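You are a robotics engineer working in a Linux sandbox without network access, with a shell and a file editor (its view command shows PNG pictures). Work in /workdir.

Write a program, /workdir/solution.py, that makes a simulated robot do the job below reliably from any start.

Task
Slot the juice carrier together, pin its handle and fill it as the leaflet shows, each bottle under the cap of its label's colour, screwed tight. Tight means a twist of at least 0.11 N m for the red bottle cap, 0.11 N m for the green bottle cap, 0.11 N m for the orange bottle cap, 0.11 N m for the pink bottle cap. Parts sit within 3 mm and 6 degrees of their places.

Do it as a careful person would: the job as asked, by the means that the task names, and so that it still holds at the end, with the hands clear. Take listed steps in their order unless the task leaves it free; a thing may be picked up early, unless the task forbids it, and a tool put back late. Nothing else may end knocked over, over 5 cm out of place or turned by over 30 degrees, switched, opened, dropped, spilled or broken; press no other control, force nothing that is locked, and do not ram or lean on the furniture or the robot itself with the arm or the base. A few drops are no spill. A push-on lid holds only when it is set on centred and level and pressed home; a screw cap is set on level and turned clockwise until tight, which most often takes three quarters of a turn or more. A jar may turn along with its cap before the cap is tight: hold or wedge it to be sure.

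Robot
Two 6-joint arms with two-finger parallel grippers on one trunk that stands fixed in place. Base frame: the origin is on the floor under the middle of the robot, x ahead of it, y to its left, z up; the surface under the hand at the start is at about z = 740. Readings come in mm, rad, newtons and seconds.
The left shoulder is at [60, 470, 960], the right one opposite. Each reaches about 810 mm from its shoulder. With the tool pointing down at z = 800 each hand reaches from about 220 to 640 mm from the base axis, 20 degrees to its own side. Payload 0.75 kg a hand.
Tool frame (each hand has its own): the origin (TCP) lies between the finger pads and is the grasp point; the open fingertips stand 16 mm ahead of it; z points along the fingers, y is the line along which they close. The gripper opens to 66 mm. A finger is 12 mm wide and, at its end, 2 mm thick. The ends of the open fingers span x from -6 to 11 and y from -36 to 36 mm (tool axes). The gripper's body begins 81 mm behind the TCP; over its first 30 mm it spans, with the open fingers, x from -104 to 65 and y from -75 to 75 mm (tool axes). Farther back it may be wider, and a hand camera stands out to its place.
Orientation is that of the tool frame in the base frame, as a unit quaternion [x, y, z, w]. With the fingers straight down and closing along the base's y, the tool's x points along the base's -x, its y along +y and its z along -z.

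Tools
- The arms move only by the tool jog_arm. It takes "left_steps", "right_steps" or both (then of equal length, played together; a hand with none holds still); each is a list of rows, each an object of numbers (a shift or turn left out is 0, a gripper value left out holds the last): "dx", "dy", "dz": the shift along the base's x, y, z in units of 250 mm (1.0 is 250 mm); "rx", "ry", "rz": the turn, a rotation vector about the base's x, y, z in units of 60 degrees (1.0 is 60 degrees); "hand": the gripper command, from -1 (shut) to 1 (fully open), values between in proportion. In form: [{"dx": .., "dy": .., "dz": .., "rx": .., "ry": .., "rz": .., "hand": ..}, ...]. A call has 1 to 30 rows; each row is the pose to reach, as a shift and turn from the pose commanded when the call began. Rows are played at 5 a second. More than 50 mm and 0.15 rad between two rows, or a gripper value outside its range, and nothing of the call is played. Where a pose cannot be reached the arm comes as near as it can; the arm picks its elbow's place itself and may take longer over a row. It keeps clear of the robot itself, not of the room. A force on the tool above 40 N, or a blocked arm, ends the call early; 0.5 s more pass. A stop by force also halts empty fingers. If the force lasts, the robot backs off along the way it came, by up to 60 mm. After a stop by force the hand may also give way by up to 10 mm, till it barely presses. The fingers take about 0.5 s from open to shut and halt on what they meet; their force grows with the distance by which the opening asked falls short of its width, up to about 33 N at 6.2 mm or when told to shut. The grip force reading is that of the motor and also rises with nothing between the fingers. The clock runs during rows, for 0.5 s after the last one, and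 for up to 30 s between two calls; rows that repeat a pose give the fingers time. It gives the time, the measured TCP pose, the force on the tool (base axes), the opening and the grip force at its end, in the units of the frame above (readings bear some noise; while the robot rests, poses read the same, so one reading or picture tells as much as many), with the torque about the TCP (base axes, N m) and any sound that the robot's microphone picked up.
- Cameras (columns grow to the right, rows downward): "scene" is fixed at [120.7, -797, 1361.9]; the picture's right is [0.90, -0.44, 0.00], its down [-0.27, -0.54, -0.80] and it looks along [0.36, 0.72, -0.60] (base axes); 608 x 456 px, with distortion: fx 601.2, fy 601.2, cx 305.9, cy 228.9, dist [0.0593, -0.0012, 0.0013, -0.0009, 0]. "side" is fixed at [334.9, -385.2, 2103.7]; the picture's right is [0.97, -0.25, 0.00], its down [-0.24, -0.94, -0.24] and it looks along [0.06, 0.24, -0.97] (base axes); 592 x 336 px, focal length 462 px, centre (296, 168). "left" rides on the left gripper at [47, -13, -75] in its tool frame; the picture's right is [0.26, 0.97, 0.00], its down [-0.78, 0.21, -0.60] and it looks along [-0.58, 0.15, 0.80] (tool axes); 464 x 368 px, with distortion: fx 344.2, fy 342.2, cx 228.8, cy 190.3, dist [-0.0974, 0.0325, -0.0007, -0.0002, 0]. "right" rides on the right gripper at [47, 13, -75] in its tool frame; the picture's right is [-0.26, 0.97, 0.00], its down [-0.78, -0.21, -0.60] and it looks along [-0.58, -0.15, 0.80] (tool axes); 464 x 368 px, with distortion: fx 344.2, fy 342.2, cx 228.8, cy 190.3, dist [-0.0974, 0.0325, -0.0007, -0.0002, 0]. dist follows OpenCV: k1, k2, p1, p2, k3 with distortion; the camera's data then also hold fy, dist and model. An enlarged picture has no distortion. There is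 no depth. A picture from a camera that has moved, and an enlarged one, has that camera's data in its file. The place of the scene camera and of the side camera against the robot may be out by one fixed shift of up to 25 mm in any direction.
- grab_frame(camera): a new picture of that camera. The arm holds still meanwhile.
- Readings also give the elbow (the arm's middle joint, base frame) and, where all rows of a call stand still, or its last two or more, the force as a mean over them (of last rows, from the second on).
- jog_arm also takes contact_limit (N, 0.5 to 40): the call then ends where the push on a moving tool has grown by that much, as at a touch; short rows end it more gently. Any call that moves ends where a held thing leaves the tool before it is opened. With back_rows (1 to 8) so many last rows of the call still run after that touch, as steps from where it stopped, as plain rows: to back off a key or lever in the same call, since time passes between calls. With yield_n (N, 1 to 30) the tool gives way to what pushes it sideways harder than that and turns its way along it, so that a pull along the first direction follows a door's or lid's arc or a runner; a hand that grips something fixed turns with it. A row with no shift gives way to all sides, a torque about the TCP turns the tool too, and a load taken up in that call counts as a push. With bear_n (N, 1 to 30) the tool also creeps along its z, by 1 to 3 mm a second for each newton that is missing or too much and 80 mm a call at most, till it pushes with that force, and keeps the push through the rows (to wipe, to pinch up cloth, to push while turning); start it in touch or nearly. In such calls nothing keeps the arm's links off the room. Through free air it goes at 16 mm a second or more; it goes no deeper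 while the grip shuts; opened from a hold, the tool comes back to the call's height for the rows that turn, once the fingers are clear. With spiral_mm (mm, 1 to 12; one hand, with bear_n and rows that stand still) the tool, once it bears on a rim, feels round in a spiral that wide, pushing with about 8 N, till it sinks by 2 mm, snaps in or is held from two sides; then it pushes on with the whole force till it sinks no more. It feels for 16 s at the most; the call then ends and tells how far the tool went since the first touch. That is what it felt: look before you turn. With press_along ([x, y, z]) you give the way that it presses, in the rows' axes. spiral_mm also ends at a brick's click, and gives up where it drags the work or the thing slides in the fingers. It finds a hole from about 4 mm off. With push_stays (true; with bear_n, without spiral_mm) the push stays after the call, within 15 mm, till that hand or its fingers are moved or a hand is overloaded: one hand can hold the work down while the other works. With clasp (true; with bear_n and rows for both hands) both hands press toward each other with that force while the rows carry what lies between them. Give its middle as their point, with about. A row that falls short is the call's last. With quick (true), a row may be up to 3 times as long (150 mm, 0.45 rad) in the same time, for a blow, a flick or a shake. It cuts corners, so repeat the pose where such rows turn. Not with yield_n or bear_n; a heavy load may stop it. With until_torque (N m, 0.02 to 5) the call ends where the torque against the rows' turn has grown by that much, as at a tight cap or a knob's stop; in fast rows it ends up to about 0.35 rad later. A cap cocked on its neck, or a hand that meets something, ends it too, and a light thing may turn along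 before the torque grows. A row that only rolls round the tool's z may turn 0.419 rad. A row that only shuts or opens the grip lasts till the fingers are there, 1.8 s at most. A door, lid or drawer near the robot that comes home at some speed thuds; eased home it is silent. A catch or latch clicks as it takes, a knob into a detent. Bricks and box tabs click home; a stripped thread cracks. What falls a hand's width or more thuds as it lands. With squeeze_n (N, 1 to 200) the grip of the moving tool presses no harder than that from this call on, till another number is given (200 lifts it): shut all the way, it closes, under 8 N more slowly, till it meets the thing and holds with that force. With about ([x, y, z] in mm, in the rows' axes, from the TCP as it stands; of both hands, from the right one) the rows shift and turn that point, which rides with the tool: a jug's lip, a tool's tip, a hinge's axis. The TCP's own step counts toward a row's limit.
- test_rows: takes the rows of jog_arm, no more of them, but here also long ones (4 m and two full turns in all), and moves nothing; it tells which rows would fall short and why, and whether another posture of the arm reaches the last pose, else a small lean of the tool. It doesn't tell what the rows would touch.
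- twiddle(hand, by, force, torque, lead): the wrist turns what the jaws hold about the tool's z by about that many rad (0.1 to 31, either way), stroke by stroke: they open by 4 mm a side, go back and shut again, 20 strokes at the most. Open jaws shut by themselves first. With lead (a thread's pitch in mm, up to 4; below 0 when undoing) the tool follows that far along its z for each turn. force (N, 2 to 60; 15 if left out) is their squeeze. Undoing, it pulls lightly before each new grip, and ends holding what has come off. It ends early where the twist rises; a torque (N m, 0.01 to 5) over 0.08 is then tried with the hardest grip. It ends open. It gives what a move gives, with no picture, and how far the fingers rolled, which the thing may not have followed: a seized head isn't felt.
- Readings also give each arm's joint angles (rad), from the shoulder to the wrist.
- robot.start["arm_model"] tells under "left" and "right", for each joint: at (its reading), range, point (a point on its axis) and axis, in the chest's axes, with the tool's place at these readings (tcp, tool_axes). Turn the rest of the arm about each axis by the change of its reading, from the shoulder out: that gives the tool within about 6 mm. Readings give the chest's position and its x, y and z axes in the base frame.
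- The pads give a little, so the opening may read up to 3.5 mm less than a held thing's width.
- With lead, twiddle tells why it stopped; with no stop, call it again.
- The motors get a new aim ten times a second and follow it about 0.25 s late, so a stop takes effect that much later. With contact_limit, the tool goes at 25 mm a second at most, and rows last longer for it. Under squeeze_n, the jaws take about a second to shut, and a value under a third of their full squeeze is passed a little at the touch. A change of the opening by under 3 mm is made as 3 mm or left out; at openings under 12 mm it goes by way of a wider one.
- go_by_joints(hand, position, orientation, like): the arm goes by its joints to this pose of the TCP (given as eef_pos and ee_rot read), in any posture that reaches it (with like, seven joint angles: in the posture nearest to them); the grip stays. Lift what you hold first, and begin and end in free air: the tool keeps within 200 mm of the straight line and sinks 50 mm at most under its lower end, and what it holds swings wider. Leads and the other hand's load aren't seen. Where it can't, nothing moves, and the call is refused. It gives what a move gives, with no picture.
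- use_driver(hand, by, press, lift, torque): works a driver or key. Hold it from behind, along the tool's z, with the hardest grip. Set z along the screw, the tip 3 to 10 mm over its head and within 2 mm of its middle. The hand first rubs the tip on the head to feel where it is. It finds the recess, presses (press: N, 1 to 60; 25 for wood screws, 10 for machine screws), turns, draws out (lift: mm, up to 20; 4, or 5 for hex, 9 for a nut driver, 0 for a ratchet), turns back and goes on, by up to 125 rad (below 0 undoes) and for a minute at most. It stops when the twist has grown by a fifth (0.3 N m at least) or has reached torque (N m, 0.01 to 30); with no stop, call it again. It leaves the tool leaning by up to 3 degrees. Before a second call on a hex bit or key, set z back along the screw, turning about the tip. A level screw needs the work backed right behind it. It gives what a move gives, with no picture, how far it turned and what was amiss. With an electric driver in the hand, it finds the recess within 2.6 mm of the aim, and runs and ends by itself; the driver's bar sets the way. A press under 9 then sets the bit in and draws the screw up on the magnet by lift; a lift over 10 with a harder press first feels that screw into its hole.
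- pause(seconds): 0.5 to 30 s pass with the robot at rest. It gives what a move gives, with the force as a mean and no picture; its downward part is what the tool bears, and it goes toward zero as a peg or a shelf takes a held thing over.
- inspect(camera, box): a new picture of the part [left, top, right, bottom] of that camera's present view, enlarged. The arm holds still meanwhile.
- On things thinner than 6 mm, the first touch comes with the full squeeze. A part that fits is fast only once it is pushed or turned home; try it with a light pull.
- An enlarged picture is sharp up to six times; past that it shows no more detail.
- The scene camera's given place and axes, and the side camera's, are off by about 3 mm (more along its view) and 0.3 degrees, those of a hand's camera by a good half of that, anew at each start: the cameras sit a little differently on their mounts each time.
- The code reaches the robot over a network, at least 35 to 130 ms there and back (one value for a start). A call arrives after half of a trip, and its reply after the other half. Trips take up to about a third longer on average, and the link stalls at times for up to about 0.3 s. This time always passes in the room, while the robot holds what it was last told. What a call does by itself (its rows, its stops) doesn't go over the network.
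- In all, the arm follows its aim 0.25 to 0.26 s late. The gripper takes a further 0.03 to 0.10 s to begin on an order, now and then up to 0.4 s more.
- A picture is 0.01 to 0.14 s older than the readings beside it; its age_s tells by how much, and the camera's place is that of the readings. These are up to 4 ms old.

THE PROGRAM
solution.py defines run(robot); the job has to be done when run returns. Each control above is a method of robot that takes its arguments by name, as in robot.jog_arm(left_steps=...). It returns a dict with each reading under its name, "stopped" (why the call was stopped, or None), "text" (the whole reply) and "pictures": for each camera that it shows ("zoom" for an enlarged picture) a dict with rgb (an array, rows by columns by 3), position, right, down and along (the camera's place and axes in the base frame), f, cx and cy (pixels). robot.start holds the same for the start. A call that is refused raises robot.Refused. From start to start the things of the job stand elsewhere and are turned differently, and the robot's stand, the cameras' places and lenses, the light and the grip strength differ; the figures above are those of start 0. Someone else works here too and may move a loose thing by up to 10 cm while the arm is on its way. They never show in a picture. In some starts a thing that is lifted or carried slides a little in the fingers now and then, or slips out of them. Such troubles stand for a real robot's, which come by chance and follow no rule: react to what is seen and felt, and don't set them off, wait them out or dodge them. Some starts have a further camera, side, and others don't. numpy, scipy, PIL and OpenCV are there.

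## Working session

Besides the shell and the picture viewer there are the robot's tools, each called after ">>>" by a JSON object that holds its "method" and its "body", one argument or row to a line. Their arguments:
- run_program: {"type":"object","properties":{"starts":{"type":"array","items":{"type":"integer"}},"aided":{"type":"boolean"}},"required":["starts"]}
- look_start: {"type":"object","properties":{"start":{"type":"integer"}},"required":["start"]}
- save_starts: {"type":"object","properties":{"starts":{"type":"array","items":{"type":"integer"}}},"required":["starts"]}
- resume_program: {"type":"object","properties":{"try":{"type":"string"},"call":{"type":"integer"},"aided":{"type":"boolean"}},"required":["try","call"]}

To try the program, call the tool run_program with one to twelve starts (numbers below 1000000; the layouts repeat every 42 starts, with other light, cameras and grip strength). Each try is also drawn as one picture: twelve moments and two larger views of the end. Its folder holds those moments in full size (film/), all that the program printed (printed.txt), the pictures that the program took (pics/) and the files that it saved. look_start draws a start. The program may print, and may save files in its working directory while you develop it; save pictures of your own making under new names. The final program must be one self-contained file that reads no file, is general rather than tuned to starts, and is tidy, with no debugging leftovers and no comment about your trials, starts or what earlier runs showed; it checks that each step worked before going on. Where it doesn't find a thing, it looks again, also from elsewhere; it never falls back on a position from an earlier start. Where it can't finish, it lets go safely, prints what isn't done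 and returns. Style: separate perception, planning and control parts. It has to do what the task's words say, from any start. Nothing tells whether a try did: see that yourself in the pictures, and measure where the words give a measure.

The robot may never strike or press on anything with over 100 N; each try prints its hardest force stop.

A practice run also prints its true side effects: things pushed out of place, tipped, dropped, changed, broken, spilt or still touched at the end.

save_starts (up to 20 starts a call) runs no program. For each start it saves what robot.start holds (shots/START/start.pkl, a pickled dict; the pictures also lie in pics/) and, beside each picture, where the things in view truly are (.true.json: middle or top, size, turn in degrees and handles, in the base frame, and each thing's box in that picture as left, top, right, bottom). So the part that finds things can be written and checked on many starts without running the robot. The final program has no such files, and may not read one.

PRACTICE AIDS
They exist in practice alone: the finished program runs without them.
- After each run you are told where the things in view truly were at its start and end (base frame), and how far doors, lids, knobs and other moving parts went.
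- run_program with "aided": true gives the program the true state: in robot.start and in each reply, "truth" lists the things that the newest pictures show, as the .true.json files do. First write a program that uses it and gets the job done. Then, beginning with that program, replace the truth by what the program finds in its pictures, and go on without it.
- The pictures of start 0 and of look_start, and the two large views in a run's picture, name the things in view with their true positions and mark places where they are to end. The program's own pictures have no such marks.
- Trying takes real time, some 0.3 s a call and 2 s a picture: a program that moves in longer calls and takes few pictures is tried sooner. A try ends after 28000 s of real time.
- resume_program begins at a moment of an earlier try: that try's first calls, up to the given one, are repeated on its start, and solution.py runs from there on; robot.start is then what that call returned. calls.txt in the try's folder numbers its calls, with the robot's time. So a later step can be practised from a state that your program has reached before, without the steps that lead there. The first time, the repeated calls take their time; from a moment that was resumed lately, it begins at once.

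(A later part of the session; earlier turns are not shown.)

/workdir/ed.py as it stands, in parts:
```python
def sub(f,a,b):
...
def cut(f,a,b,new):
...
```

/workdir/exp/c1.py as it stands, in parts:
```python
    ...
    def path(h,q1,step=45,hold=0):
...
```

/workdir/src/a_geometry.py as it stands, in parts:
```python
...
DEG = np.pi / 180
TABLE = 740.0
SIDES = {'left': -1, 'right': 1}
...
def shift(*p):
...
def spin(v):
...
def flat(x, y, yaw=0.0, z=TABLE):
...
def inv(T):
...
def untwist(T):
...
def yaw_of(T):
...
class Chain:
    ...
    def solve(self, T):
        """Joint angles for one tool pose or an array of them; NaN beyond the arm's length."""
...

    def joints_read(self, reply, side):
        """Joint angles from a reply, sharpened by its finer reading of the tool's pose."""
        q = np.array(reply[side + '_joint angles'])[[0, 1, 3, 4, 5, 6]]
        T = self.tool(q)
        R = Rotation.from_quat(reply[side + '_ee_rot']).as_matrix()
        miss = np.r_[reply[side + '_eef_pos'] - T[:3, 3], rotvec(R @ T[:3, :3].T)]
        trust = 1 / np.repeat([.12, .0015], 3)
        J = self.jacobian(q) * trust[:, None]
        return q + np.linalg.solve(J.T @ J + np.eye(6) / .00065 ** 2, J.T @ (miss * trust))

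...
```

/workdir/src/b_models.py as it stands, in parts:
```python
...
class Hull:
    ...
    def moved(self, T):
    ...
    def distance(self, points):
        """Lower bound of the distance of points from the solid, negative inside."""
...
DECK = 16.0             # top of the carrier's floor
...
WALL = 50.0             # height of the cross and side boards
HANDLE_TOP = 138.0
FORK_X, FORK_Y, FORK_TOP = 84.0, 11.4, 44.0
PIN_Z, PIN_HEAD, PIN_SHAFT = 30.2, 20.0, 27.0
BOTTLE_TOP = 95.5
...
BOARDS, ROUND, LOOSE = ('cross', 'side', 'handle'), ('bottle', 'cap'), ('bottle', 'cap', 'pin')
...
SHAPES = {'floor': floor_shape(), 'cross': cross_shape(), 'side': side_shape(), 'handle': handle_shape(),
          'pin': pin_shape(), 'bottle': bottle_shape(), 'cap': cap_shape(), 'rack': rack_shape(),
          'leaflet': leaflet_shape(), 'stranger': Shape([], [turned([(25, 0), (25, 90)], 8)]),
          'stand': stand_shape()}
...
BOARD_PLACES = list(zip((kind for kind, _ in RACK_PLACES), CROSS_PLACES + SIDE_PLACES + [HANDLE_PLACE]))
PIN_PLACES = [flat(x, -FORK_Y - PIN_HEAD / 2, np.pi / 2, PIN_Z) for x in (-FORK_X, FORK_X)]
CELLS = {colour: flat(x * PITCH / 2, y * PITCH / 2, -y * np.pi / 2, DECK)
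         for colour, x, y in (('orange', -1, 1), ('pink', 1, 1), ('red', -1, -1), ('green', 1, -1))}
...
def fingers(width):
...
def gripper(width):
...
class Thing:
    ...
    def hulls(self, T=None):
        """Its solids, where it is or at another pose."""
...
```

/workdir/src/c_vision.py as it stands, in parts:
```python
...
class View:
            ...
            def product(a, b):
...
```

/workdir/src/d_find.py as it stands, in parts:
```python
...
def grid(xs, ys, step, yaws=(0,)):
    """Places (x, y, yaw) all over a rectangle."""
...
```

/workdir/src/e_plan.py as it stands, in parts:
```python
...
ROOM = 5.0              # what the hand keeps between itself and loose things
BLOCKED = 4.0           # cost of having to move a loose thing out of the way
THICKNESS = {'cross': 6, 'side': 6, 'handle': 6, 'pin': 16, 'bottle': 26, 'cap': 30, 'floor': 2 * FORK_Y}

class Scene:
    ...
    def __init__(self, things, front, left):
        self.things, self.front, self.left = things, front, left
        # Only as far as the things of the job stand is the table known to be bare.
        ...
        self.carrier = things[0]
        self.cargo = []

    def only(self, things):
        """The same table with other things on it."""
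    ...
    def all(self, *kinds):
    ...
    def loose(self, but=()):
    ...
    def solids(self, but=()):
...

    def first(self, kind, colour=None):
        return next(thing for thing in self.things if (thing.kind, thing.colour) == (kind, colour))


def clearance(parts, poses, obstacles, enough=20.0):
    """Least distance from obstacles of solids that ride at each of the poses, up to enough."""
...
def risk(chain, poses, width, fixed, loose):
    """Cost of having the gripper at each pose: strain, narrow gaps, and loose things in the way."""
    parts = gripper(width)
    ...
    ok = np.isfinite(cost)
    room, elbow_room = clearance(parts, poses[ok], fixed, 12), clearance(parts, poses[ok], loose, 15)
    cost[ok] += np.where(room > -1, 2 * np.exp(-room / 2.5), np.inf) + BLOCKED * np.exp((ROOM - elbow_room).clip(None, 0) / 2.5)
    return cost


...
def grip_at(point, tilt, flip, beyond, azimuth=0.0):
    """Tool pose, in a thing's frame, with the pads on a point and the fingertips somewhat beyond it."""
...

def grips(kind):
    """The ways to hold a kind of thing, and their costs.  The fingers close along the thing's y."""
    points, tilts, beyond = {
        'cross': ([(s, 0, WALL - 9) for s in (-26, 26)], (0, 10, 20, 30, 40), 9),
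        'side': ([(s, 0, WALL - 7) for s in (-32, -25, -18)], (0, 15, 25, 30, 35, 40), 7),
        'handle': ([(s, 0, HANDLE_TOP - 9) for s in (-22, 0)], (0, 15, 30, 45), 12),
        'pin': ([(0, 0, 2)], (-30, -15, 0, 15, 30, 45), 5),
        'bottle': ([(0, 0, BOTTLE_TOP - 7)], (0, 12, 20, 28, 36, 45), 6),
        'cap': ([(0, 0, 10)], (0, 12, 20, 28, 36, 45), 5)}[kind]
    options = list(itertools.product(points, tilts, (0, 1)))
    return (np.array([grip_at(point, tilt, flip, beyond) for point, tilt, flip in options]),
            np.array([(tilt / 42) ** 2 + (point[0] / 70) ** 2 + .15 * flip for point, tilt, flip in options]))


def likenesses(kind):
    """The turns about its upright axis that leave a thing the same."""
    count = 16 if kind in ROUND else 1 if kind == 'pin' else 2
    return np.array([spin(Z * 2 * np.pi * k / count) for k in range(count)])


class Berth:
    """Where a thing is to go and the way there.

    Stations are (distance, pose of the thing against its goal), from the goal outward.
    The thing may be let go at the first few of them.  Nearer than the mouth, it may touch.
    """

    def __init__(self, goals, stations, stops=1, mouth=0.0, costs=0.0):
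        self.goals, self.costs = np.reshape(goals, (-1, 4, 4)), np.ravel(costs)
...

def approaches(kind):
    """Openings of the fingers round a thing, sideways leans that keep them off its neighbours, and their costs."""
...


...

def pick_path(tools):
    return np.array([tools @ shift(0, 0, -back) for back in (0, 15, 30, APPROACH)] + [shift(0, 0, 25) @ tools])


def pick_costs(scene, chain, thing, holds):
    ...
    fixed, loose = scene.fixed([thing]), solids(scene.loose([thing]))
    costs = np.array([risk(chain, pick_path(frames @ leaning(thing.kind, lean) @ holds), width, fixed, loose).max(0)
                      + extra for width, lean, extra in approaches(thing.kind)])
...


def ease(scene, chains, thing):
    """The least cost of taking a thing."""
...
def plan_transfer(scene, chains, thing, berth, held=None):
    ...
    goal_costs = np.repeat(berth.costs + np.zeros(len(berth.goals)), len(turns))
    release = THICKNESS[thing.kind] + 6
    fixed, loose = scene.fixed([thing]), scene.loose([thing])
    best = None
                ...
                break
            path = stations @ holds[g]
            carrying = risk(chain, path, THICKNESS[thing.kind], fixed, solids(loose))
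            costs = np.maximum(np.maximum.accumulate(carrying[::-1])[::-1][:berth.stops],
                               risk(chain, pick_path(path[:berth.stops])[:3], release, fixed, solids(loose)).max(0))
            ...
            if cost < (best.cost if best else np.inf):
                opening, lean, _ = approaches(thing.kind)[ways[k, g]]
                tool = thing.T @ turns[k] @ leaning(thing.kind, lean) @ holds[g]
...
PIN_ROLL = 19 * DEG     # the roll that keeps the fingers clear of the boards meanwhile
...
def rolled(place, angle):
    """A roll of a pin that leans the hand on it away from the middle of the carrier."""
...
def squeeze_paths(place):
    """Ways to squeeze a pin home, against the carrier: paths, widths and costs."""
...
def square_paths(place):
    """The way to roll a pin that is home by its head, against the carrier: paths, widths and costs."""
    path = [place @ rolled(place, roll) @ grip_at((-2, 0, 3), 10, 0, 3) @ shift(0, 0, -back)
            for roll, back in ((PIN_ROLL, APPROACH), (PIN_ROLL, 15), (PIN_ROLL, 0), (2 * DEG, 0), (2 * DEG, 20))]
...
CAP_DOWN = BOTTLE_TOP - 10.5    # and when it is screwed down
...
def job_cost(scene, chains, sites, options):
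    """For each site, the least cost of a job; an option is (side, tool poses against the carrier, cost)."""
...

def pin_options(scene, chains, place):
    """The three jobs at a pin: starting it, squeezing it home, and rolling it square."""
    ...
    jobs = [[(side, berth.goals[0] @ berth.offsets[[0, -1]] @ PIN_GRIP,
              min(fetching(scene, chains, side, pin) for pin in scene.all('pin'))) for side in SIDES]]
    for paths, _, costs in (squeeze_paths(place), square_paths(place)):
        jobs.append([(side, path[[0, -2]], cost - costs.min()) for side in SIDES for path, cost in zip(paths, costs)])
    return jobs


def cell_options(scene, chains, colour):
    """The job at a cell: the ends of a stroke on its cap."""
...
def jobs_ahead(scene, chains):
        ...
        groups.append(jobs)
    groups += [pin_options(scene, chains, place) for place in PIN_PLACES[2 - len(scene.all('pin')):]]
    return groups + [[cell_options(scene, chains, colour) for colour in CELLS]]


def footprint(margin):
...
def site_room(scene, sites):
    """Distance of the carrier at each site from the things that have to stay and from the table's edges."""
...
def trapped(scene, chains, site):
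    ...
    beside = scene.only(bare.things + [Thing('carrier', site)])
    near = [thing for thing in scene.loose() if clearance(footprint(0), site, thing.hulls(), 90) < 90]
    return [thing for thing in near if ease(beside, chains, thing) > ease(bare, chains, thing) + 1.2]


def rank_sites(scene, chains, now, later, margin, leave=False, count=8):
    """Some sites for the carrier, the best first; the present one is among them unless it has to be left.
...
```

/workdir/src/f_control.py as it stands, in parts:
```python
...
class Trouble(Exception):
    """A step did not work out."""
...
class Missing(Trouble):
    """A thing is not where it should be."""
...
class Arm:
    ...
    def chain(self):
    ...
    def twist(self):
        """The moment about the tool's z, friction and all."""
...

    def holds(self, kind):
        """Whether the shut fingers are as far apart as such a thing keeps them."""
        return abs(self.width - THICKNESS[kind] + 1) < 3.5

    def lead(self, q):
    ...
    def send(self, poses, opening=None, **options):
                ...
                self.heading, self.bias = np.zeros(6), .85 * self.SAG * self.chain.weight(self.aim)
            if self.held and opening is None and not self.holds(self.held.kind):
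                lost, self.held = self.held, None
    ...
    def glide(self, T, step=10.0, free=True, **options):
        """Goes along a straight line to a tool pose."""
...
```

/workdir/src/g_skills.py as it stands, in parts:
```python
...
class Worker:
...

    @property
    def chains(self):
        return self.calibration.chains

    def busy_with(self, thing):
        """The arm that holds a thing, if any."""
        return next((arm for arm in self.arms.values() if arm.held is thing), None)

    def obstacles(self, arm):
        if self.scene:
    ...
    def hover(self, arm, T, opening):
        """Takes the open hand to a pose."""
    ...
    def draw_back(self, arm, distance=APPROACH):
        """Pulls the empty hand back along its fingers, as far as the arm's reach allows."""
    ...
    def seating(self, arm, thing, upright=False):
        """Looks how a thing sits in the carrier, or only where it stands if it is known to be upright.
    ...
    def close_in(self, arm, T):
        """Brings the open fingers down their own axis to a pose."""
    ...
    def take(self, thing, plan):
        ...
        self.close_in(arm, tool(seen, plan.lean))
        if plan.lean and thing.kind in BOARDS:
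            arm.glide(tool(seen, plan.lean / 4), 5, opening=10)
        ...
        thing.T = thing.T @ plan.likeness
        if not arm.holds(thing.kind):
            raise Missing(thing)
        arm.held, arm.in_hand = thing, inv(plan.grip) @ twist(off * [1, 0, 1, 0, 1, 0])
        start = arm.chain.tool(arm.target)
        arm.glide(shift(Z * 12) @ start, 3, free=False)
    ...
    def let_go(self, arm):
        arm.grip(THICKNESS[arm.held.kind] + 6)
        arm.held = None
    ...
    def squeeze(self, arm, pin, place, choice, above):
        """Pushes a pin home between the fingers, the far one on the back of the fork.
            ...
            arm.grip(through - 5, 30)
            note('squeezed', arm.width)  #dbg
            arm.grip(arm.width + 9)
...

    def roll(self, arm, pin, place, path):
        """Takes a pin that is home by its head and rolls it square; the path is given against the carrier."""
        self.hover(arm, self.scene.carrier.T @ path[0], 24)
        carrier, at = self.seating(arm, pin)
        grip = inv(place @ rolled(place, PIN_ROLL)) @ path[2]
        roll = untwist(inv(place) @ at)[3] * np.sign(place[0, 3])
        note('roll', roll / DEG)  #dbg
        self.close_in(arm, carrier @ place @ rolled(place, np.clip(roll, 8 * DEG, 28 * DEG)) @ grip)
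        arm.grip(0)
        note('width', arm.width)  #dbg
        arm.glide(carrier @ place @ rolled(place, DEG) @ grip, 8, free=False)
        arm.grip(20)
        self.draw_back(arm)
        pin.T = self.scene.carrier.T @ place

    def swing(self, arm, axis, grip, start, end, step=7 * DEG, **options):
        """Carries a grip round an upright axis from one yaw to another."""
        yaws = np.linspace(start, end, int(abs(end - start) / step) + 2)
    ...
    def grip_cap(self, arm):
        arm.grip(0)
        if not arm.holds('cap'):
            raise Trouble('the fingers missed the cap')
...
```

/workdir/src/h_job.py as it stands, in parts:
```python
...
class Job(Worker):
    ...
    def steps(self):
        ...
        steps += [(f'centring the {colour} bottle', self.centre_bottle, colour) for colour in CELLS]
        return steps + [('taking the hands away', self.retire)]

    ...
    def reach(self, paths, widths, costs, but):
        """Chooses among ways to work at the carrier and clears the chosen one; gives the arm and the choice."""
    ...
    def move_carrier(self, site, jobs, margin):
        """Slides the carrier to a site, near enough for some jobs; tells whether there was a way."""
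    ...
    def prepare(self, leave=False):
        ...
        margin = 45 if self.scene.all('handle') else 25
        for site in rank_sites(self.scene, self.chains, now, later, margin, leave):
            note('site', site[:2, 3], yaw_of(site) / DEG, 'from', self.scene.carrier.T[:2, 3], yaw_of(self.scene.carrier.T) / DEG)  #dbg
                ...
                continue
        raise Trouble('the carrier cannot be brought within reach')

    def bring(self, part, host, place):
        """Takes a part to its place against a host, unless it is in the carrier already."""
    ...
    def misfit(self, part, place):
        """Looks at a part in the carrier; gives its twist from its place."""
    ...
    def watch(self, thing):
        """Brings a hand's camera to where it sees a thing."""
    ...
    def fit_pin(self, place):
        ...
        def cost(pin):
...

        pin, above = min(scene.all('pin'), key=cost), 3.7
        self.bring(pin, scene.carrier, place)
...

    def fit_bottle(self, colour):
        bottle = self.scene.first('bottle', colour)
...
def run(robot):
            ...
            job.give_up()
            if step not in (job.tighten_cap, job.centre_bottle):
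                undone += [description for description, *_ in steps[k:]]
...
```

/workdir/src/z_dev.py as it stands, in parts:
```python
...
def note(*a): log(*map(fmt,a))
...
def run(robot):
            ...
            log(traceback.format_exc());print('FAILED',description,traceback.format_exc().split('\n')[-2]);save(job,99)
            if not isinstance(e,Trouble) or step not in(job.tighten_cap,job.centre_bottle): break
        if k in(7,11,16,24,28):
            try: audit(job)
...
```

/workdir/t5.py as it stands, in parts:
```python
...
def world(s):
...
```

```bash
cd /workdir && for s in 1 28 31 2 3 5; do echo "=== $s"; sed -n '/^== step 9 /,/^== step 12 /p' runs/031_start$s/log.txt | grep -E "^MISFIT|^squeezed|^roll|^reach|^== step|TROUBLE|^span" | sed 's/MISFIT pin/M/; s/== step \([0-9]*\).*/\nS\1/; s/squeezed/sq/' | cut -c1-70 | tr '\n' ';' | sed 's/;;/\n/g'; echo; grep AUDIT runs/031_start$s/log.txt | grep -o "locking p[^|]*| locking p[^|]*"; done
```

```text
=== 1
;S9;M [-15.9 0.2 1.8 | -15.9 0.3 0.1];reach None;TROUBLE 0 OutOfReach('the pin cannot be reached') 478 (fit_pin) (reach;M [-18.8 0.9 1.8 | -10.7 -1.6 0.0];reach (0.98 left 0);span 58.87;sq 46.10;sq 42.20 3.70 [-0.7 -1.7  2.4];M [-0.6 -0.3 -0.6 | -15.0 -1.4 0.0];reach (2.10 left 0);roll 13.52;M [-1.9 0.1 -0.5 | -4.7 -0.7 -0.0];reach (0.98 left 0);span 44.60;sq 42.20 3.70 [ 0.6 -0.5  0.2];M [-0.3 -0.1 -0.3 | -1.3 -0.5 0.0]
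S10
S11;M [-19.1 -0.5 1.1 | 16.5 -1.2 -0.4];reach (1.30 right 0);TROUBLE 0 Missing('the pin is not where it should be') 676 (squeeze) (;M [-16.7 -0.1 -1.7 | 11.9 -0.7 0.1];reach (1.30 right 0);span 58.82;sq 46.10;sq 42.40 3.70 [-0.4 -0.6 -1.2];M [-0.9 0.3 -0.8 | 10.8 -0.4 0.1];reach (2.06 right 0);roll 12.21;M [-1.1 0.0 -0.2 | -1.3 -0.4 -0.0]
S12;
locking p [ 0.1 -0.9  0.8] y0 t2 | locking p [-0.5 -0.3  0.8] y-1 t15
locking p [-0.3  0.5  0.8] y0 t15 | locking p [-0.6 -1.7  0.8] y0 t15 
locking p [ 0.6 -2.5  0.8] y0 t15 | locking p [ 0.4 -1.7  0.8] y0 t15 
locking p [ 0.6 -2.5  0.8] y0 t15 | locking p [ 0.4 -1.7  0.8] y0 t15 
=== 28
;S9;M [-20.7 -0.0 0.4 | -7.9 0.1 -0.1];reach (0.97 left 0);span 59.97;sq 46.20;sq 42.30 3.70 [-1.3  1.3 -1.3];M [-1.3 0.2 -0.1 | -41.1 -0.1 0.0];reach (2.22 right 0);roll 44.82;M [-1.8 0.4 -0.4 | -4.9 -0.5 -0.5];reach (0.96 left 0);span 44.20;sq 42.30 3.70 [ 0.5 -0.5  0.1];M [-0.9 0.0 0.2 | -6.9 -0.1 -0.2];reach (2.21 right 0);roll 3.83;M [-1.5 0.3 -0.3 | -0.6 0.3 -0.5]
S10
S11;M [-15.0 0.0 0.8 | 3.4 0.5 -0.4];reach (1.06 right 0);span 57.35;sq 46.20;sq 42.30 3.70 [ 0.8  0.  -0. ];M [-0.9 -0.2 -0.6 | 12.6 -0.9 -0.1];reach (2.11 right 0);roll 13.90;M [-1.2 -0.0 -0.6 | 0.0 -1.0 -0.1]
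S12;
locking p [-0.3 -2.3  0.8] y2 t15 | locking p [-0.3  0.3  0.8] y0 t3
locking p [ 0.  -2.4  0.8] y2 t15 | locking p [ 0.6 -1.5  0.8] y1 t15 
locking p [-0.5 -1.1  0.8] y2 t15 | locking p [-0.7 -2.   0.8] y1 t15 
locking p [-0.5 -1.1  0.8] y2 t15 | locking p [-0.7 -2.   0.8] y1 t15 
=== 31
;S9;M [-18.3 -0.5 1.2 | -2.9 0.1 -0.3];reach (1.01 left 0);span 60.55;sq 46.30;sq 42.30 3.70 [-2.7 -1.   1.8];M [-1.0 0.2 -0.1 | -14.5 -0.5 -0.2];reach (2.16 right 0);roll 12.25;M [-1.9 0.3 -0.1 | -2.5 -1.0 -0.4];reach (1.01 left 0);span 44.77;sq 42.30 3.70 [ 0.6 -0.4 -0.5];M [-0.7 0.4 -0.4 | 3.5 -0.6 -0.2]
S10
S11;M [-16.7 1.0 -1.5 | 13.2 -0.5 -0.5];reach (0.91 right 0);span 59.24;sq 46.10;sq 42.30 3.70 [-0.3  1.   2. ];M [-1.0 -0.6 -0.5 | 13.4 -0.1 -0.1];reach (2.11 right 0);roll 12.14;M [-1.4 -0.0 -1.7 | -2.4 -0.7 -0.1]
S12;
locking p [-0.7 -0.5  0.8] y-1 t15 | locking p [-0.4 -1.8  0.8] y1 t2
locking p [-0.5 -1.5  0.8] y-1 t15 | locking p [ 0.1 -0.8  0.8] y-1 t15 
locking p [ 0.5 -1.4  0.8] y-1 t15 | locking p [ 0.3 -2.8  0.8] y-2 t15 
locking p [-0.5 -1.5  0.8] y-1 t15 | locking p [ 0.3 -2.8  0.8] y-2 t15 
=== 2
;S9;M [-17.3 -0.5 -0.1 | -12.2 0.9 0.4];reach (0.91 left 0);span 60.23;sq 46.20;sq 42.20 3.70 [-1.5  0.8  0.4];M [-0.7 -0.1 -0.3 | -16.1 -0.5 -0.4];reach (2.09 left 0);roll 14.35;M [-1.6 0.3 -1.3 | -2.6 -1.0 -0.3]
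S10
S11;TROUBLE 0 OutOfReach('there is no room to set the pin down') 473 (tran;TROUBLE 1 OutOfReach('there is no room to set the pin down') 506 (tran;TROUBLE 2 OutOfReach('there is no room to set the pin down') 541 (tran;TROUBLE 3 OutOfReach('there is no room to set the pin down') 578 (tran;TROUBLE 4 OutOfReach('there is no room to set the pin down') 614 (tran;
=== 3
;S9;M [-15.2 0.2 0.9 | -17.0 0.4 -0.3];reach (0.93 left 0);span 56.12;sq 46.00;sq 42.10 3.70 [-2.  -0.8  0.5];M [-0.8 0.5 -0.5 | -15.2 -0.4 -0.2];reach (2.09 left 0);roll 13.79;M [-0.7 0.3 -0.8 | -4.5 -0.8 -0.1];reach (2.09 left 0);roll 1.00;M [-1.3 0.3 -0.7 | -5.1 -0.3 -0.3];reach (2.09 left 0);roll 1.32;M [-1.8 0.4 -1.2 | -1.3 -1.3 -0.3];reach (0.93 left 0);span 44.36;sq 42.10 3.70 [ 0.5 -0.9 -0.1];TROUBLE 0 Trouble('the pin does not sit in its place') 531 (carry_out);M [-0.6 0.5 -0.1 | -0.8 -0.9 -0.1]
S10
S11;M [-19.3 1.0 0.3 | 6.0 -0.3 -0.2];reach (1.02 right 0);span 61.11;sq 46.00;sq 42.10 3.70 [-1.2 -0.2  1.9];M [-0.8 0.4 -0.6 | 12.3 -0.6 0.0];reach (2.18 right 0);roll 12.42;M [-1.4 0.1 -0.1 | 4.2 -0.8 0.1];reach (2.18 right 0);roll 0.94;M [-0.7 0.1 -0.1 | -0.8 -1.0 -0.1]
S12;
locking p [-0.3 -1.   0.8] y0 t3 | locking p [ 0.6 -2.3  0.8] y1 t15
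=== 5
;S9;M [-17.7 -0.2 0.7 | -14.0 -0.7 0.6];reach (1.01 right 0);span 57.77;sq 46.20;sq 42.20 3.70 [-0.1 -0.3 -1. ];M [-0.4 0.5 -0.4 | -16.7 -0.3 -0.1];reach (2.10 right 0);roll 13.08;M [-1.4 -0.0 -0.1 | -0.1 -0.5 -0.2]
S10
S11;M [-14.5 0.6 -0.6 | 13.7 -1.2 0.1];reach (0.96 right 0);span 56.61;sq 45.90;sq 42.20 3.70 [-0.4  0.1  0.7];M [-1.2 -0.2 -0.7 | 16.0 -0.9 -0.4];reach (2.10 right 0);roll 14.51;M [-0.8 0.2 -0.0 | 1.6 0.3 0.3]
S12;
locking p [ 0.4 -0.5  0.8] y3 t15 | locking p [-0.  -1.3  0.8] y0 t2
locking p [ 0.4 -2.1  0.8] y3 t15 | locking p [ 0.1 -0.9  0.8] y0 t5 
locking p [ 0.2 -2.7  0.8] y3 t15 | locking p [-0.1 -0.7  0.8] y3 t15 
locking p [ 0.2 -2.7  0.8] y3 t15 | locking p [-0.1 -0.7  0.8] y3 t15 
```

```bash
cd /workdir && cat > t23.py <<'E'
import sys,os;sys.path[:0]=['/workdir/src']
from z_dev import *
place=PIN_PLACES[0]
boards=[h.moved(T) for k,T in BOARD_PLACES for h in SHAPES[k].hulls]+SHAPES['floor'].hulls
bott=[h.moved(T) for T in CELLS.values() for h in SHAPES['bottle'].hulls]+[h.moved(T@shift(0,0,CAP_DOWN)) for T in CELLS.values() for h in SHAPES['cap'].hulls]
for x in (-2,-5):
 for z,beyond in ((3,3),(5,3)):
  for flip in (0,1):
   row=[]
   for tilt in (0,5,10,15,20,25,30,40):
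    g=grip_at((x,0,z),tilt,flip,beyond);o=[]
    for roll,w in ((0,16),(0,19)):
        T=place@rolled(place,roll*DEG)@g
        o+=[clearance(fingers(w),T,boards)]
    o+=[clearance(gripper(16)[2:],T,boards),clearance(gripper(19),T,bott)]
    row.append('%d:[%.0f %.0f %.0f %.0f]'%(tilt,*o))
   print(x,z,flip,*row)
E
python t23.py
```

```text
-2 3 0 0:[-3 -3 -5 2] 5:[-3 -3 -5 1] 10:[-0 -0 1 1] 15:[-4 -4 9 1] 20:[-7 -7 14 2] 25:[-8 -9 16 3] 30:[-3 -5 18 6] 40:[-4 -5 20 8]
-2 3 1 0:[-3 -3 -4 2] 5:[-2 -2 -3 1] 10:[-1 -1 -5 1] 15:[-4 -4 -3 1] 20:[-8 -8 -4 2] 25:[-8 -9 -5 3] 30:[-3 -5 3 5] 40:[-4 -5 20 8]
-2 5 0 0:[-3 -3 -5 5] 5:[-3 -3 -5 3] 10:[1 0 1 3] 15:[-3 -3 9 3] 20:[-6 -6 15 3] 25:[-7 -9 16 5] 30:[-9 -4 18 6] 40:[-3 -5 20 8]
-2 5 1 0:[-3 -3 -4 5] 5:[-2 -2 -3 3] 10:[0 0 -5 3] 15:[-3 -3 -3 3] 20:[-7 -7 -4 3] 25:[-7 -9 -4 5] 30:[-9 -4 3 6] 40:[-3 -5 20 9]
-5 3 0 0:[-3 -3 -4 2] 5:[-0 -0 -3 1] 10:[-3 -3 4 1] 15:[-6 -6 10 2] 20:[-7 -9 14 3] 25:[-9 -3 16 5] 30:[-9 -4 18 7] 40:[-3 -5 20 9]
-5 3 1 0:[-3 -3 -4 2] 5:[0 0 -4 1] 10:[-3 -3 -3 1] 15:[-7 -7 -4 2] 20:[-7 -9 -4 3] 25:[-9 -4 -2 4] 30:[-9 -4 6 7] 40:[-3 -5 20 9]
-5 5 0 0:[-3 -3 -4 5] 5:[-0 -0 -3 3] 10:[-2 -2 4 3] 15:[-5 -5 11 3] 20:[-7 -8 15 4] 25:[-7 -8 16 6] 30:[-8 -4 18 7] 40:[-9 -4 20 9]
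-5 5 1 0:[-3 -3 -4 5] 5:[1 1 -4 3] 10:[-2 -2 -3 3] 15:[-6 -6 -4 3] 20:[-7 -8 -4 4] 25:[-8 -8 -2 6] 30:[-8 -4 6 7] 40:[-9 -4 20 9]
```

```bash
cd /workdir && cat > t24.py <<'E'
from t5 import *
for s in range(0,32,2):
    sc,ch=world(s);sc=sc.only([t for t in sc.things if t.kind not in BOARDS])
    here=sc.carrier.T
    places = grid((sc.front + 75, 560), (-260, 200), 16, yaw_of(here) + np.arange(24) * 15 * DEG)
    sites = np.array([flat(*place) for place in places]);sites=sites[site_room(sc, sites) > 13]
    for t in sc.things: t.loose=False
    c=sum(job_cost(sc,ch,sites,cell_options(sc,ch,col)) for col in CELLS)
    r=[job_cost(sc,ch,sites,[(side,square_paths(p)[0][0][[0,-2]],0) for side in SIDES]) for p in PIN_PLACES]
    f=lambda v:'%.1f[%d %d %d]'%(v.min(),*sites[v.argmin()][:2,3],yaw_of(sites[v.argmin()])/DEG)
    k=(c+r[0]+r[1]).argmin()
    print(s,'front %d'%sc.front,'cells',f(c),'rolls',f(r[0]+r[1]),'both',f(c+r[0]+r[1]),'=%.1f+%.1f+%.1f'%(c[k],r[0][k],r[1][k]),'n',np.isfinite(c).sum(),np.isfinite(c+r[0]+r[1]).sum())
E
python t24.py
```

```text
0 front 203 cells 0.4[358 -260 33] rolls 0.3[486 -196 -56] both 1.7[374 -260 33] =0.4+0.8+0.4 n 1998 787
2 front 251 cells 0.7[390 -148 -138] rolls 0.4[454 -132 -48] both 2.1[390 44 -33] =1.3+0.4+0.5 n 552 105
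4 front 256 cells 0.6[395 -164 -141] rolls 0.4[475 -148 -51] both 2.2[395 -52 -141] =1.4+0.5+0.3 n 486 81
6 front 205 cells 0.4[376 -260 32] rolls 0.3[504 -212 -57] both 1.7[376 -260 32] =0.4+0.9+0.4 n 2166 786
8 front 264 cells 0.5[403 -260 33] rolls 0.3[483 -196 -56] both 2.0[403 -260 33] =0.5+0.7+0.9 n 1130 347
10 front 211 cells 0.5[350 -164 40] rolls 0.3[430 -116 -49] both 1.8[366 -52 -139] =1.1+0.3+0.4 n 1208 431
12 front 205 cells 0.4[344 -196 45] rolls 0.4[520 -228 -59] both 1.7[344 -228 45] =0.5+0.9+0.4 n 2178 739
14 front 308 cells 0.6[447 -260 33] rolls 0.3[479 -196 -56] both 2.2[415 -260 -101] =1.4+0.2+0.6 n 454 110
16 front 256 cells 0.4[395 -260 35] rolls 0.3[491 -196 -54] both 1.8[395 -260 35] =0.4+0.7+0.7 n 1128 335
18 front 259 cells 0.7[398 -164 -137] rolls 0.3[446 -116 -47] both 2.3[398 44 -32] =1.2+0.3+0.7 n 474 76
20 front 250 cells 0.5[389 -196 43] rolls 0.4[485 -180 -61] both 2.1[389 44 -31] =1.1+0.4+0.6 n 834 196
22 front 208 cells 0.4[347 -228 -136] rolls 0.3[507 -228 -61] both 1.6[347 -244 43] =0.4+0.8+0.3 n 1972 740
24 front 169 cells 0.4[388 -260 32] rolls 0.4[452 -148 -57] both 1.8[324 -212 47] =0.5+1.0+0.3 n 2708 865
26 front 255 cells 0.5[410 -260 -151] rolls 0.4[522 -228 -61] both 1.9[394 -260 -151] =0.5+0.6+0.9 n 1414 420
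28 front 171 cells 0.5[342 -180 39] rolls 0.3[518 -244 -65] both 1.7[374 44 -35] =1.0+0.4+0.4 n 2470 726
30 front 257 cells 0.4[396 -260 -147] rolls 0.4[508 -212 -57] both 1.8[396 -260 32] =0.4+0.8+0.6 n 1344 400
```

```bash
cd /workdir && cat > /tmp/e1.py <<'E'
import sys;sys.path[:0]=['/workdir']
from ed import *
sub('a_geometry.py','''    def joints_read(self, reply, side):''','''    def forearm(self, T):
        """Points along the axis of the forearm, for an array of tool poses."""
        q = self.solve(T) + self.offsets
        azimuth, slope = self.sign * q[..., 0], q[..., 1] + q[..., 2]
        along = np.stack([np.sin(slope) * np.cos(azimuth), np.sin(slope) * np.sin(azimuth), np.cos(slope)], -1)
        wrist = T[..., :3, 3] - T[..., :3, 2] * self.HAND
        return wrist - np.multiply.outer(np.arange(40, self.FORE, 40), along @ self.foot[:3, :3].T)

    def joints_read(self, reply, side):''')
sub('e_plan.py','''THICKNESS = {'cross': 6, 'side': 6, 'handle': 6, 'pin': 16, 'bottle': 26, 'cap': 30, 'floor': 2 * FORK_Y}''',
'''FOREARM = 38.0          # radius of the forearm
THICKNESS = {'cross': 6, 'side': 6, 'handle': 6, 'pin': 16, 'bottle': 26, 'cap': 30}''')
sub('e_plan.py','''        self.cargo = []

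''','''        self.cargo, self.pinned = [], []

''')
sub('e_plan.py','''    def first(self, kind, colour=None):''','''    def pins_left(self):
        return [pin for pin in self.all('pin') if pin not in self.pinned]

    def first(self, kind, colour=None):''')
sub('e_plan.py','''    cost[ok] += np.where(room > -1, 2 * np.exp(-room / 2.5), np.inf) + BLOCKED * np.exp((ROOM - elbow_room).clip(None, 0) / 2.5)
    return cost
''','''    forearm = chain.forearm(poses[ok])
    low = forearm[..., 2].min(0) < TABLE + DECK + HANDLE_TOP + FOREARM + 10
    for hull in fixed if low.any() else []:
        room[low] = np.minimum(room[low], hull.distance(forearm[:, low]).min(0) - FOREARM)
    cost[ok] += np.where(room > -1, 2 * np.exp(-room / 2.5), np.inf)
    cost[ok] += BLOCKED * np.exp((ROOM - elbow_room).clip(None, 0) / 2.5)
    return cost
''')
cut('e_plan.py','def grips(kind):','def likenesses(kind):','''def grips(kind):
    """The ways to hold a kind of thing, and their costs.

    The fingers close along the thing's y.  A pin that cannot be reached so is taken by its ends.
    """
    points, tilts, beyond = {
        'cross': ([(s, 0, WALL - 9) for s in (-26, 26)], (0, 10, 20, 30, 40), 9),
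        'side': ([(s, 0, WALL - 7) for s in (-32, -25, -18)], (0, 15, 25, 30, 35, 40), 7),
        'handle': ([(s, 0, HANDLE_TOP - 9) for s in (-22, 0)], (0, 15, 30, 45), 12),
        'pin': ([(0, 0, 2)], (-30, -15, 0, 15, 30, 40, 50, -40, -50), 5),
        'bottle': ([(0, 0, BOTTLE_TOP - 7)], (0, 12, 20, 28, 36, 45, 55, 65), 6),
        'cap': ([(0, 0, 10)], (0, 12, 20, 28, 36, 41, 46, 50), 5)}[kind]
    options = list(itertools.product(points, tilts, (0, 1)))
    holds = [grip_at(point, tilt, flip, beyond) for point, tilt, flip in options]
    costs = [(tilt / 42) ** 2 + (point[0] / 70) ** 2 + .15 * flip for point, tilt, flip in options]
    if kind == 'pin':
        for way, (tilt, flip) in itertools.product((-1, 1), ((28, 0), (40, 0), (50, 1))):
            holds.append(grip_at((PIN_SHAFT / 2, 0, 2), tilt, flip, beyond, way * np.pi / 2))
            costs.append(1.2 + (tilt / 42) ** 2)
    return np.array(holds), np.array(costs)


def span_of(kind, grip):
    """How far apart a thing keeps the fingers in a grip."""
    return PIN_HEAD + PIN_SHAFT if kind == 'pin' and abs(grip[0, 1]) > .7 else THICKNESS[kind]


''')
cut('e_plan.py','def approaches(kind):','def pick_path(tools):','''def approaches(kind, span):
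    """Openings of the fingers round a thing, leans of the hand, and their costs.

    A lean, which is a rotation vector, keeps the hand off the thing's neighbours or lets it reach farther.
    """
    plain = [(span + play, np.zeros(3), cost) for play, cost in ((16, 0), (10, .15), (6, .4))]
    leans = {'side': [(12, 6 * X, .7)],
             'pin': [(28, 12 * X, .8), (28, 24 * X, 1.4), (32, 15 * Z, .7), (34, 30 * Z, 1.2)]}.get(kind, [])
    return plain + [(width, way * lean * DEG, cost) for width, lean, cost in leans for way in (-1, 1) if width > span]


def leaning(kind, lean):
    """A lean of the hand about the upper edge of a side board, or about a pin's head."""
    if kind == 'pin':
        return shift(0, 0, 7 * abs(lean[0])) @ spin(lean)
    return shift(0, 0, WALL - 10) @ spin(lean) @ shift(0, 0, 10 - WALL)


''')
cut('e_plan.py','''    costs = np.array([risk(chain, pick_path(frames @ leaning''','def ease(','''    spans = np.array([span_of(thing.kind, hold) for hold in holds])
    least, ways = np.zeros((len(frames), len(holds))), np.zeros((len(frames), len(holds)), int)
    for span in set(spans):
        costs = [risk(chain, pick_path(frames @ leaning(thing.kind, lean) @ holds[spans == span]), width, fixed, loose)
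                 .max(0) + extra for width, lean, extra in approaches(thing.kind, span)]
        least[:, spans == span], ways[:, spans == span] = np.min(costs, 0), np.argmin(costs, 0)
    return least, ways


''')
sub('e_plan.py','''    release = THICKNESS[thing.kind] + 6
''','')
sub('e_plan.py','''            path = stations @ holds[g]
            carrying = risk(chain, path, THICKNESS[thing.kind], fixed, solids(loose))
''','''            path, span = stations @ holds[g], span_of(thing.kind, holds[g])
            carrying, release = risk(chain, path, span, fixed, solids(loose)), span + 6
''')
sub('e_plan.py','approaches(thing.kind)[ways[k, g]]','approaches(thing.kind, span)[ways[k, g]]')
sub('e_plan.py','''for pin in scene.all('pin'))) for side in SIDES]]
    for paths, _, costs in (squeeze_paths(place), square_paths(place)):
        jobs.append([(side, path[[0, -2]], cost - costs.min()) for side in SIDES for path, cost in zip(paths, costs)])
    return jobs
''','''for pin in scene.pins_left())) for side in SIDES]]
    return jobs + [path_options(*squeeze_paths(place)), path_options(*square_paths(place))]
''')
sub('e_plan.py','''def pin_options(''','''def path_options(paths, _, costs):
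    return [(side, path[[0, -2]], cost - costs.min()) for side in SIDES for path, cost in zip(paths, costs)]


def pin_options(''')
sub('e_plan.py','''    groups += [pin_options(scene, chains, place) for place in PIN_PLACES[2 - len(scene.all('pin')):]]
    return groups + [[cell_options(scene, chains, colour) for colour in CELLS]]
''','''    groups += [pin_options(scene, chains, place) for place in PIN_PLACES[len(scene.pinned):]]
    filling = [cell_options(scene, chains, colour) for colour in CELLS]
    return groups + [filling + [path_options(*square_paths(place)) for place in PIN_PLACES]]
''')
sub('e_plan.py','''    near = [thing for thing in scene.loose() if clearance(footprint(0), site, thing.hulls(), 90) < 90]
''','''    near = [thing for thing in scene.loose() if clearance(footprint(0), site, thing.hulls(), 90) < 90
            or min(np.linalg.norm((thing.T[:3, 3] - chain.shoulder)[:2]) for chain in chains.values()) > 650]
''')
sub('e_plan.py','''grip_at((-2, 0, 3), 10, 0, 3) @ shift(0, 0, -back)''','''grip_at((-2, 0, 5), 10, 0, 3) @ shift(0, 0, -back)''')
sub('f_control.py','''    def holds(self, kind):
        """Whether the shut fingers are as far apart as such a thing keeps them."""
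        return abs(self.width - THICKNESS[kind] + 1) < 3.5
''','''    @property
    def span(self):
        """The width of what the fingers hold."""
        return span_of(self.held.kind, inv(self.in_hand))

    def holds(self, span):
        """Whether the shut fingers are as far apart as a thing of that width keeps them."""
        return abs(self.width - span + 1) < 3.5
''')
sub('f_control.py','not self.holds(self.held.kind)','not self.holds(self.span)')
sub('g_skills.py','if plan.lean and thing.kind in BOARDS','if plan.lean.any() and thing.kind in BOARDS')
sub('g_skills.py','''        if not arm.holds(thing.kind):
            raise Missing(thing)
        arm.held, arm.in_hand = thing, inv(plan.grip) @ twist(off * [1, 0, 1, 0, 1, 0])
''','''        if not arm.holds(span_of(thing.kind, plan.grip)):
            raise Missing(thing)
        closing = np.abs(plan.grip[:3, 1])
        arm.held, arm.in_hand = thing, inv(plan.grip) @ twist(off * np.r_[1 - closing, closing])
''')
sub('g_skills.py','arm.grip(THICKNESS[arm.held.kind] + 6)','arm.grip(arm.span + 6)')
sub('g_skills.py',"if not arm.holds('cap'):","if not arm.holds(THICKNESS['cap']):")
cut('g_skills.py','''    def roll(self, arm, pin, place, path):''','''    def swing(''','''    def roll(self, arm, pin, place, path):
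        """Takes a pin by its head, rolls it square and moves it right home; the path is given against the carrier."""
        self.hover(arm, self.scene.carrier.T @ path[0], 24)
        carrier, at = self.seating(arm, pin)
        grip = inv(place @ rolled(place, PIN_ROLL)) @ path[2]
        off = untwist(inv(place) @ at)
        roll = np.clip(off[3] * np.sign(place[0, 3]), 8 * DEG, 28 * DEG)
        note('roll', off)  #dbg
        self.close_in(arm, carrier @ place @ shift(np.clip(off[0], -4, 0), 0, 0) @ rolled(place, roll) @ grip)
        arm.grip(0)
        note('width', arm.width)  #dbg
        arm.glide(carrier @ place @ grip, 8, free=False)
        arm.grip(20)
        self.draw_back(arm)
        pin.T = self.scene.carrier.T @ place

''')
sub('h_job.py','''        return steps + [('taking the hands away', self.retire)]''','''        return steps + [('setting the pins right', self.check_pins), ('taking the hands away', self.retire)]''')
cut('h_job.py','''        for site in rank_sites(self.scene, self.chains, now, later, margin, leave):''','''        raise Trouble('the carrier cannot be brought''','''        for jobs in [now, now[:4]][:1 + (len(now) > 4)]:
            for site in rank_sites(self.scene, self.chains, jobs, later, margin, leave):
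                note('site', len(jobs), site[:2, 3], yaw_of(site) / DEG, 'from', self.scene.carrier.T[:2, 3], yaw_of(self.scene.carrier.T) / DEG)  #dbg
                try:
                    if self.move_carrier(site, jobs, margin):
                        return
                except OutOfReach:
                    continue
''')
cut('h_job.py','''        pin, above = min(scene.all('pin'), key=cost), 3.7''','''    def fit_bottle(''','''        pin = min(scene.pins_left(), key=cost)
        self.bring(pin, scene.carrier, place)
        self.seat_pin(pin, place)
        scene.pinned.append(pin)

    def seat_pin(self, pin, place):
        """Works a pin that is in its hole till it is home and square; tells whether it was so already."""
        above = 3.7
        for attempt in range(6):
            off = self.misfit(pin, place)
            if off[0] < -3.5 or off[0] < -2 and attempt > 2:
                paths, widths, costs = squeeze_paths(place)
                arm, choice = self.reach(self.scene.carrier.T @ paths, widths, costs, [pin])
                above = self.squeeze(arm, pin, place, choice, above)
            elif off[0] < -2 or abs(off[3]) > 4 * DEG:
                paths, widths, costs = square_paths(place)
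                arm, choice = self.reach(self.scene.carrier.T @ paths, widths, costs, [pin])
                self.roll(arm, pin, place, paths[choice])
            else:
                return attempt == 0
        raise Trouble('the pin does not sit in its place')

    def check_pins(self):
        """Sets the pins right, which the work on the bottles shakes round, till each has stayed so."""
        for turn in range(6):
            pin = self.scene.pinned[turn % 2]
            self.watch(pin)
            if self.seat_pin(pin, PIN_PLACES[turn % 2]) and turn:
                return
        raise Trouble('the pins do not stay square')

''')
sub('h_job.py','''if step not in (job.tighten_cap, job.centre_bottle):''','''if step not in (job.tighten_cap, job.centre_bottle, job.check_pins):''')
sub('z_dev.py','''(job.tighten_cap,job.centre_bottle)''','''(job.tighten_cap,job.centre_bottle,job.check_pins)''')
sub('z_dev.py','''k in(7,11,16,24,28)''','''k in(11,28,30)''')
E
python /tmp/e1.py && cat ed.py && grep -n "THICKNESS\['floor'\]\|THICKNESS" src/*.py | cut -c1-150; python t21.py | grep "("
```

```text
def sub(f,a,b):
    f='/workdir/src/'+f;s=open(f).read();assert s.count(a)==1,(f,s.count(a),a[:80]);open(f,'w').write(s.replace(a,b))
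def cut(f,a,b,new):
    "replace from the start of a up to the start of b (b=None: to the end)"
    f='/workdir/src/'+f;s=open(f).read();assert s.count(a)==1,(f,s.count(a),a[:80]);i=s.index(a);j=len(s) if b is None else s.index(b,i+1);open(f,'w').write(s[:i]+new+s[j:])
src/e_plan.py:10:THICKNESS = {'cross': 6, 'side': 6, 'handle': 6, 'pin': 16, 'bottle': 26, 'cap': 30}
src/e_plan.py:154:    return PIN_HEAD + PIN_SHAFT if kind == 'pin' and abs(grip[0, 1]) > .7 else THICKNESS[kind]
src/e_plan.py:301:    costs[rows] += np.min([risk(chains[side], tools[rows], THICKNESS[thing.kind] + 10, fixed, loose).min(1)
src/e_plan.py:693:    costs = {side: risk(chain, tools, THICKNESS[thing.kind], scene.fixed([thing]), []).max(0).min()
src/g_skills.py:386:        if not arm.holds(THICKNESS['cap']):
2 16 pin(604,-13) r710 einf
3 16 bottle(672,-13) r763 einf cap(676,-93) r722 einf
9 16 pin(612,41) r699 e2.4
15 16 pin(681,94) r726 einf
16 16 pin(658,-57) r726 einf
20 16 pin(638,-50) r714 einf cap(625,15) r725 einf
29 16 pin(590,46) r678 e2.7
```

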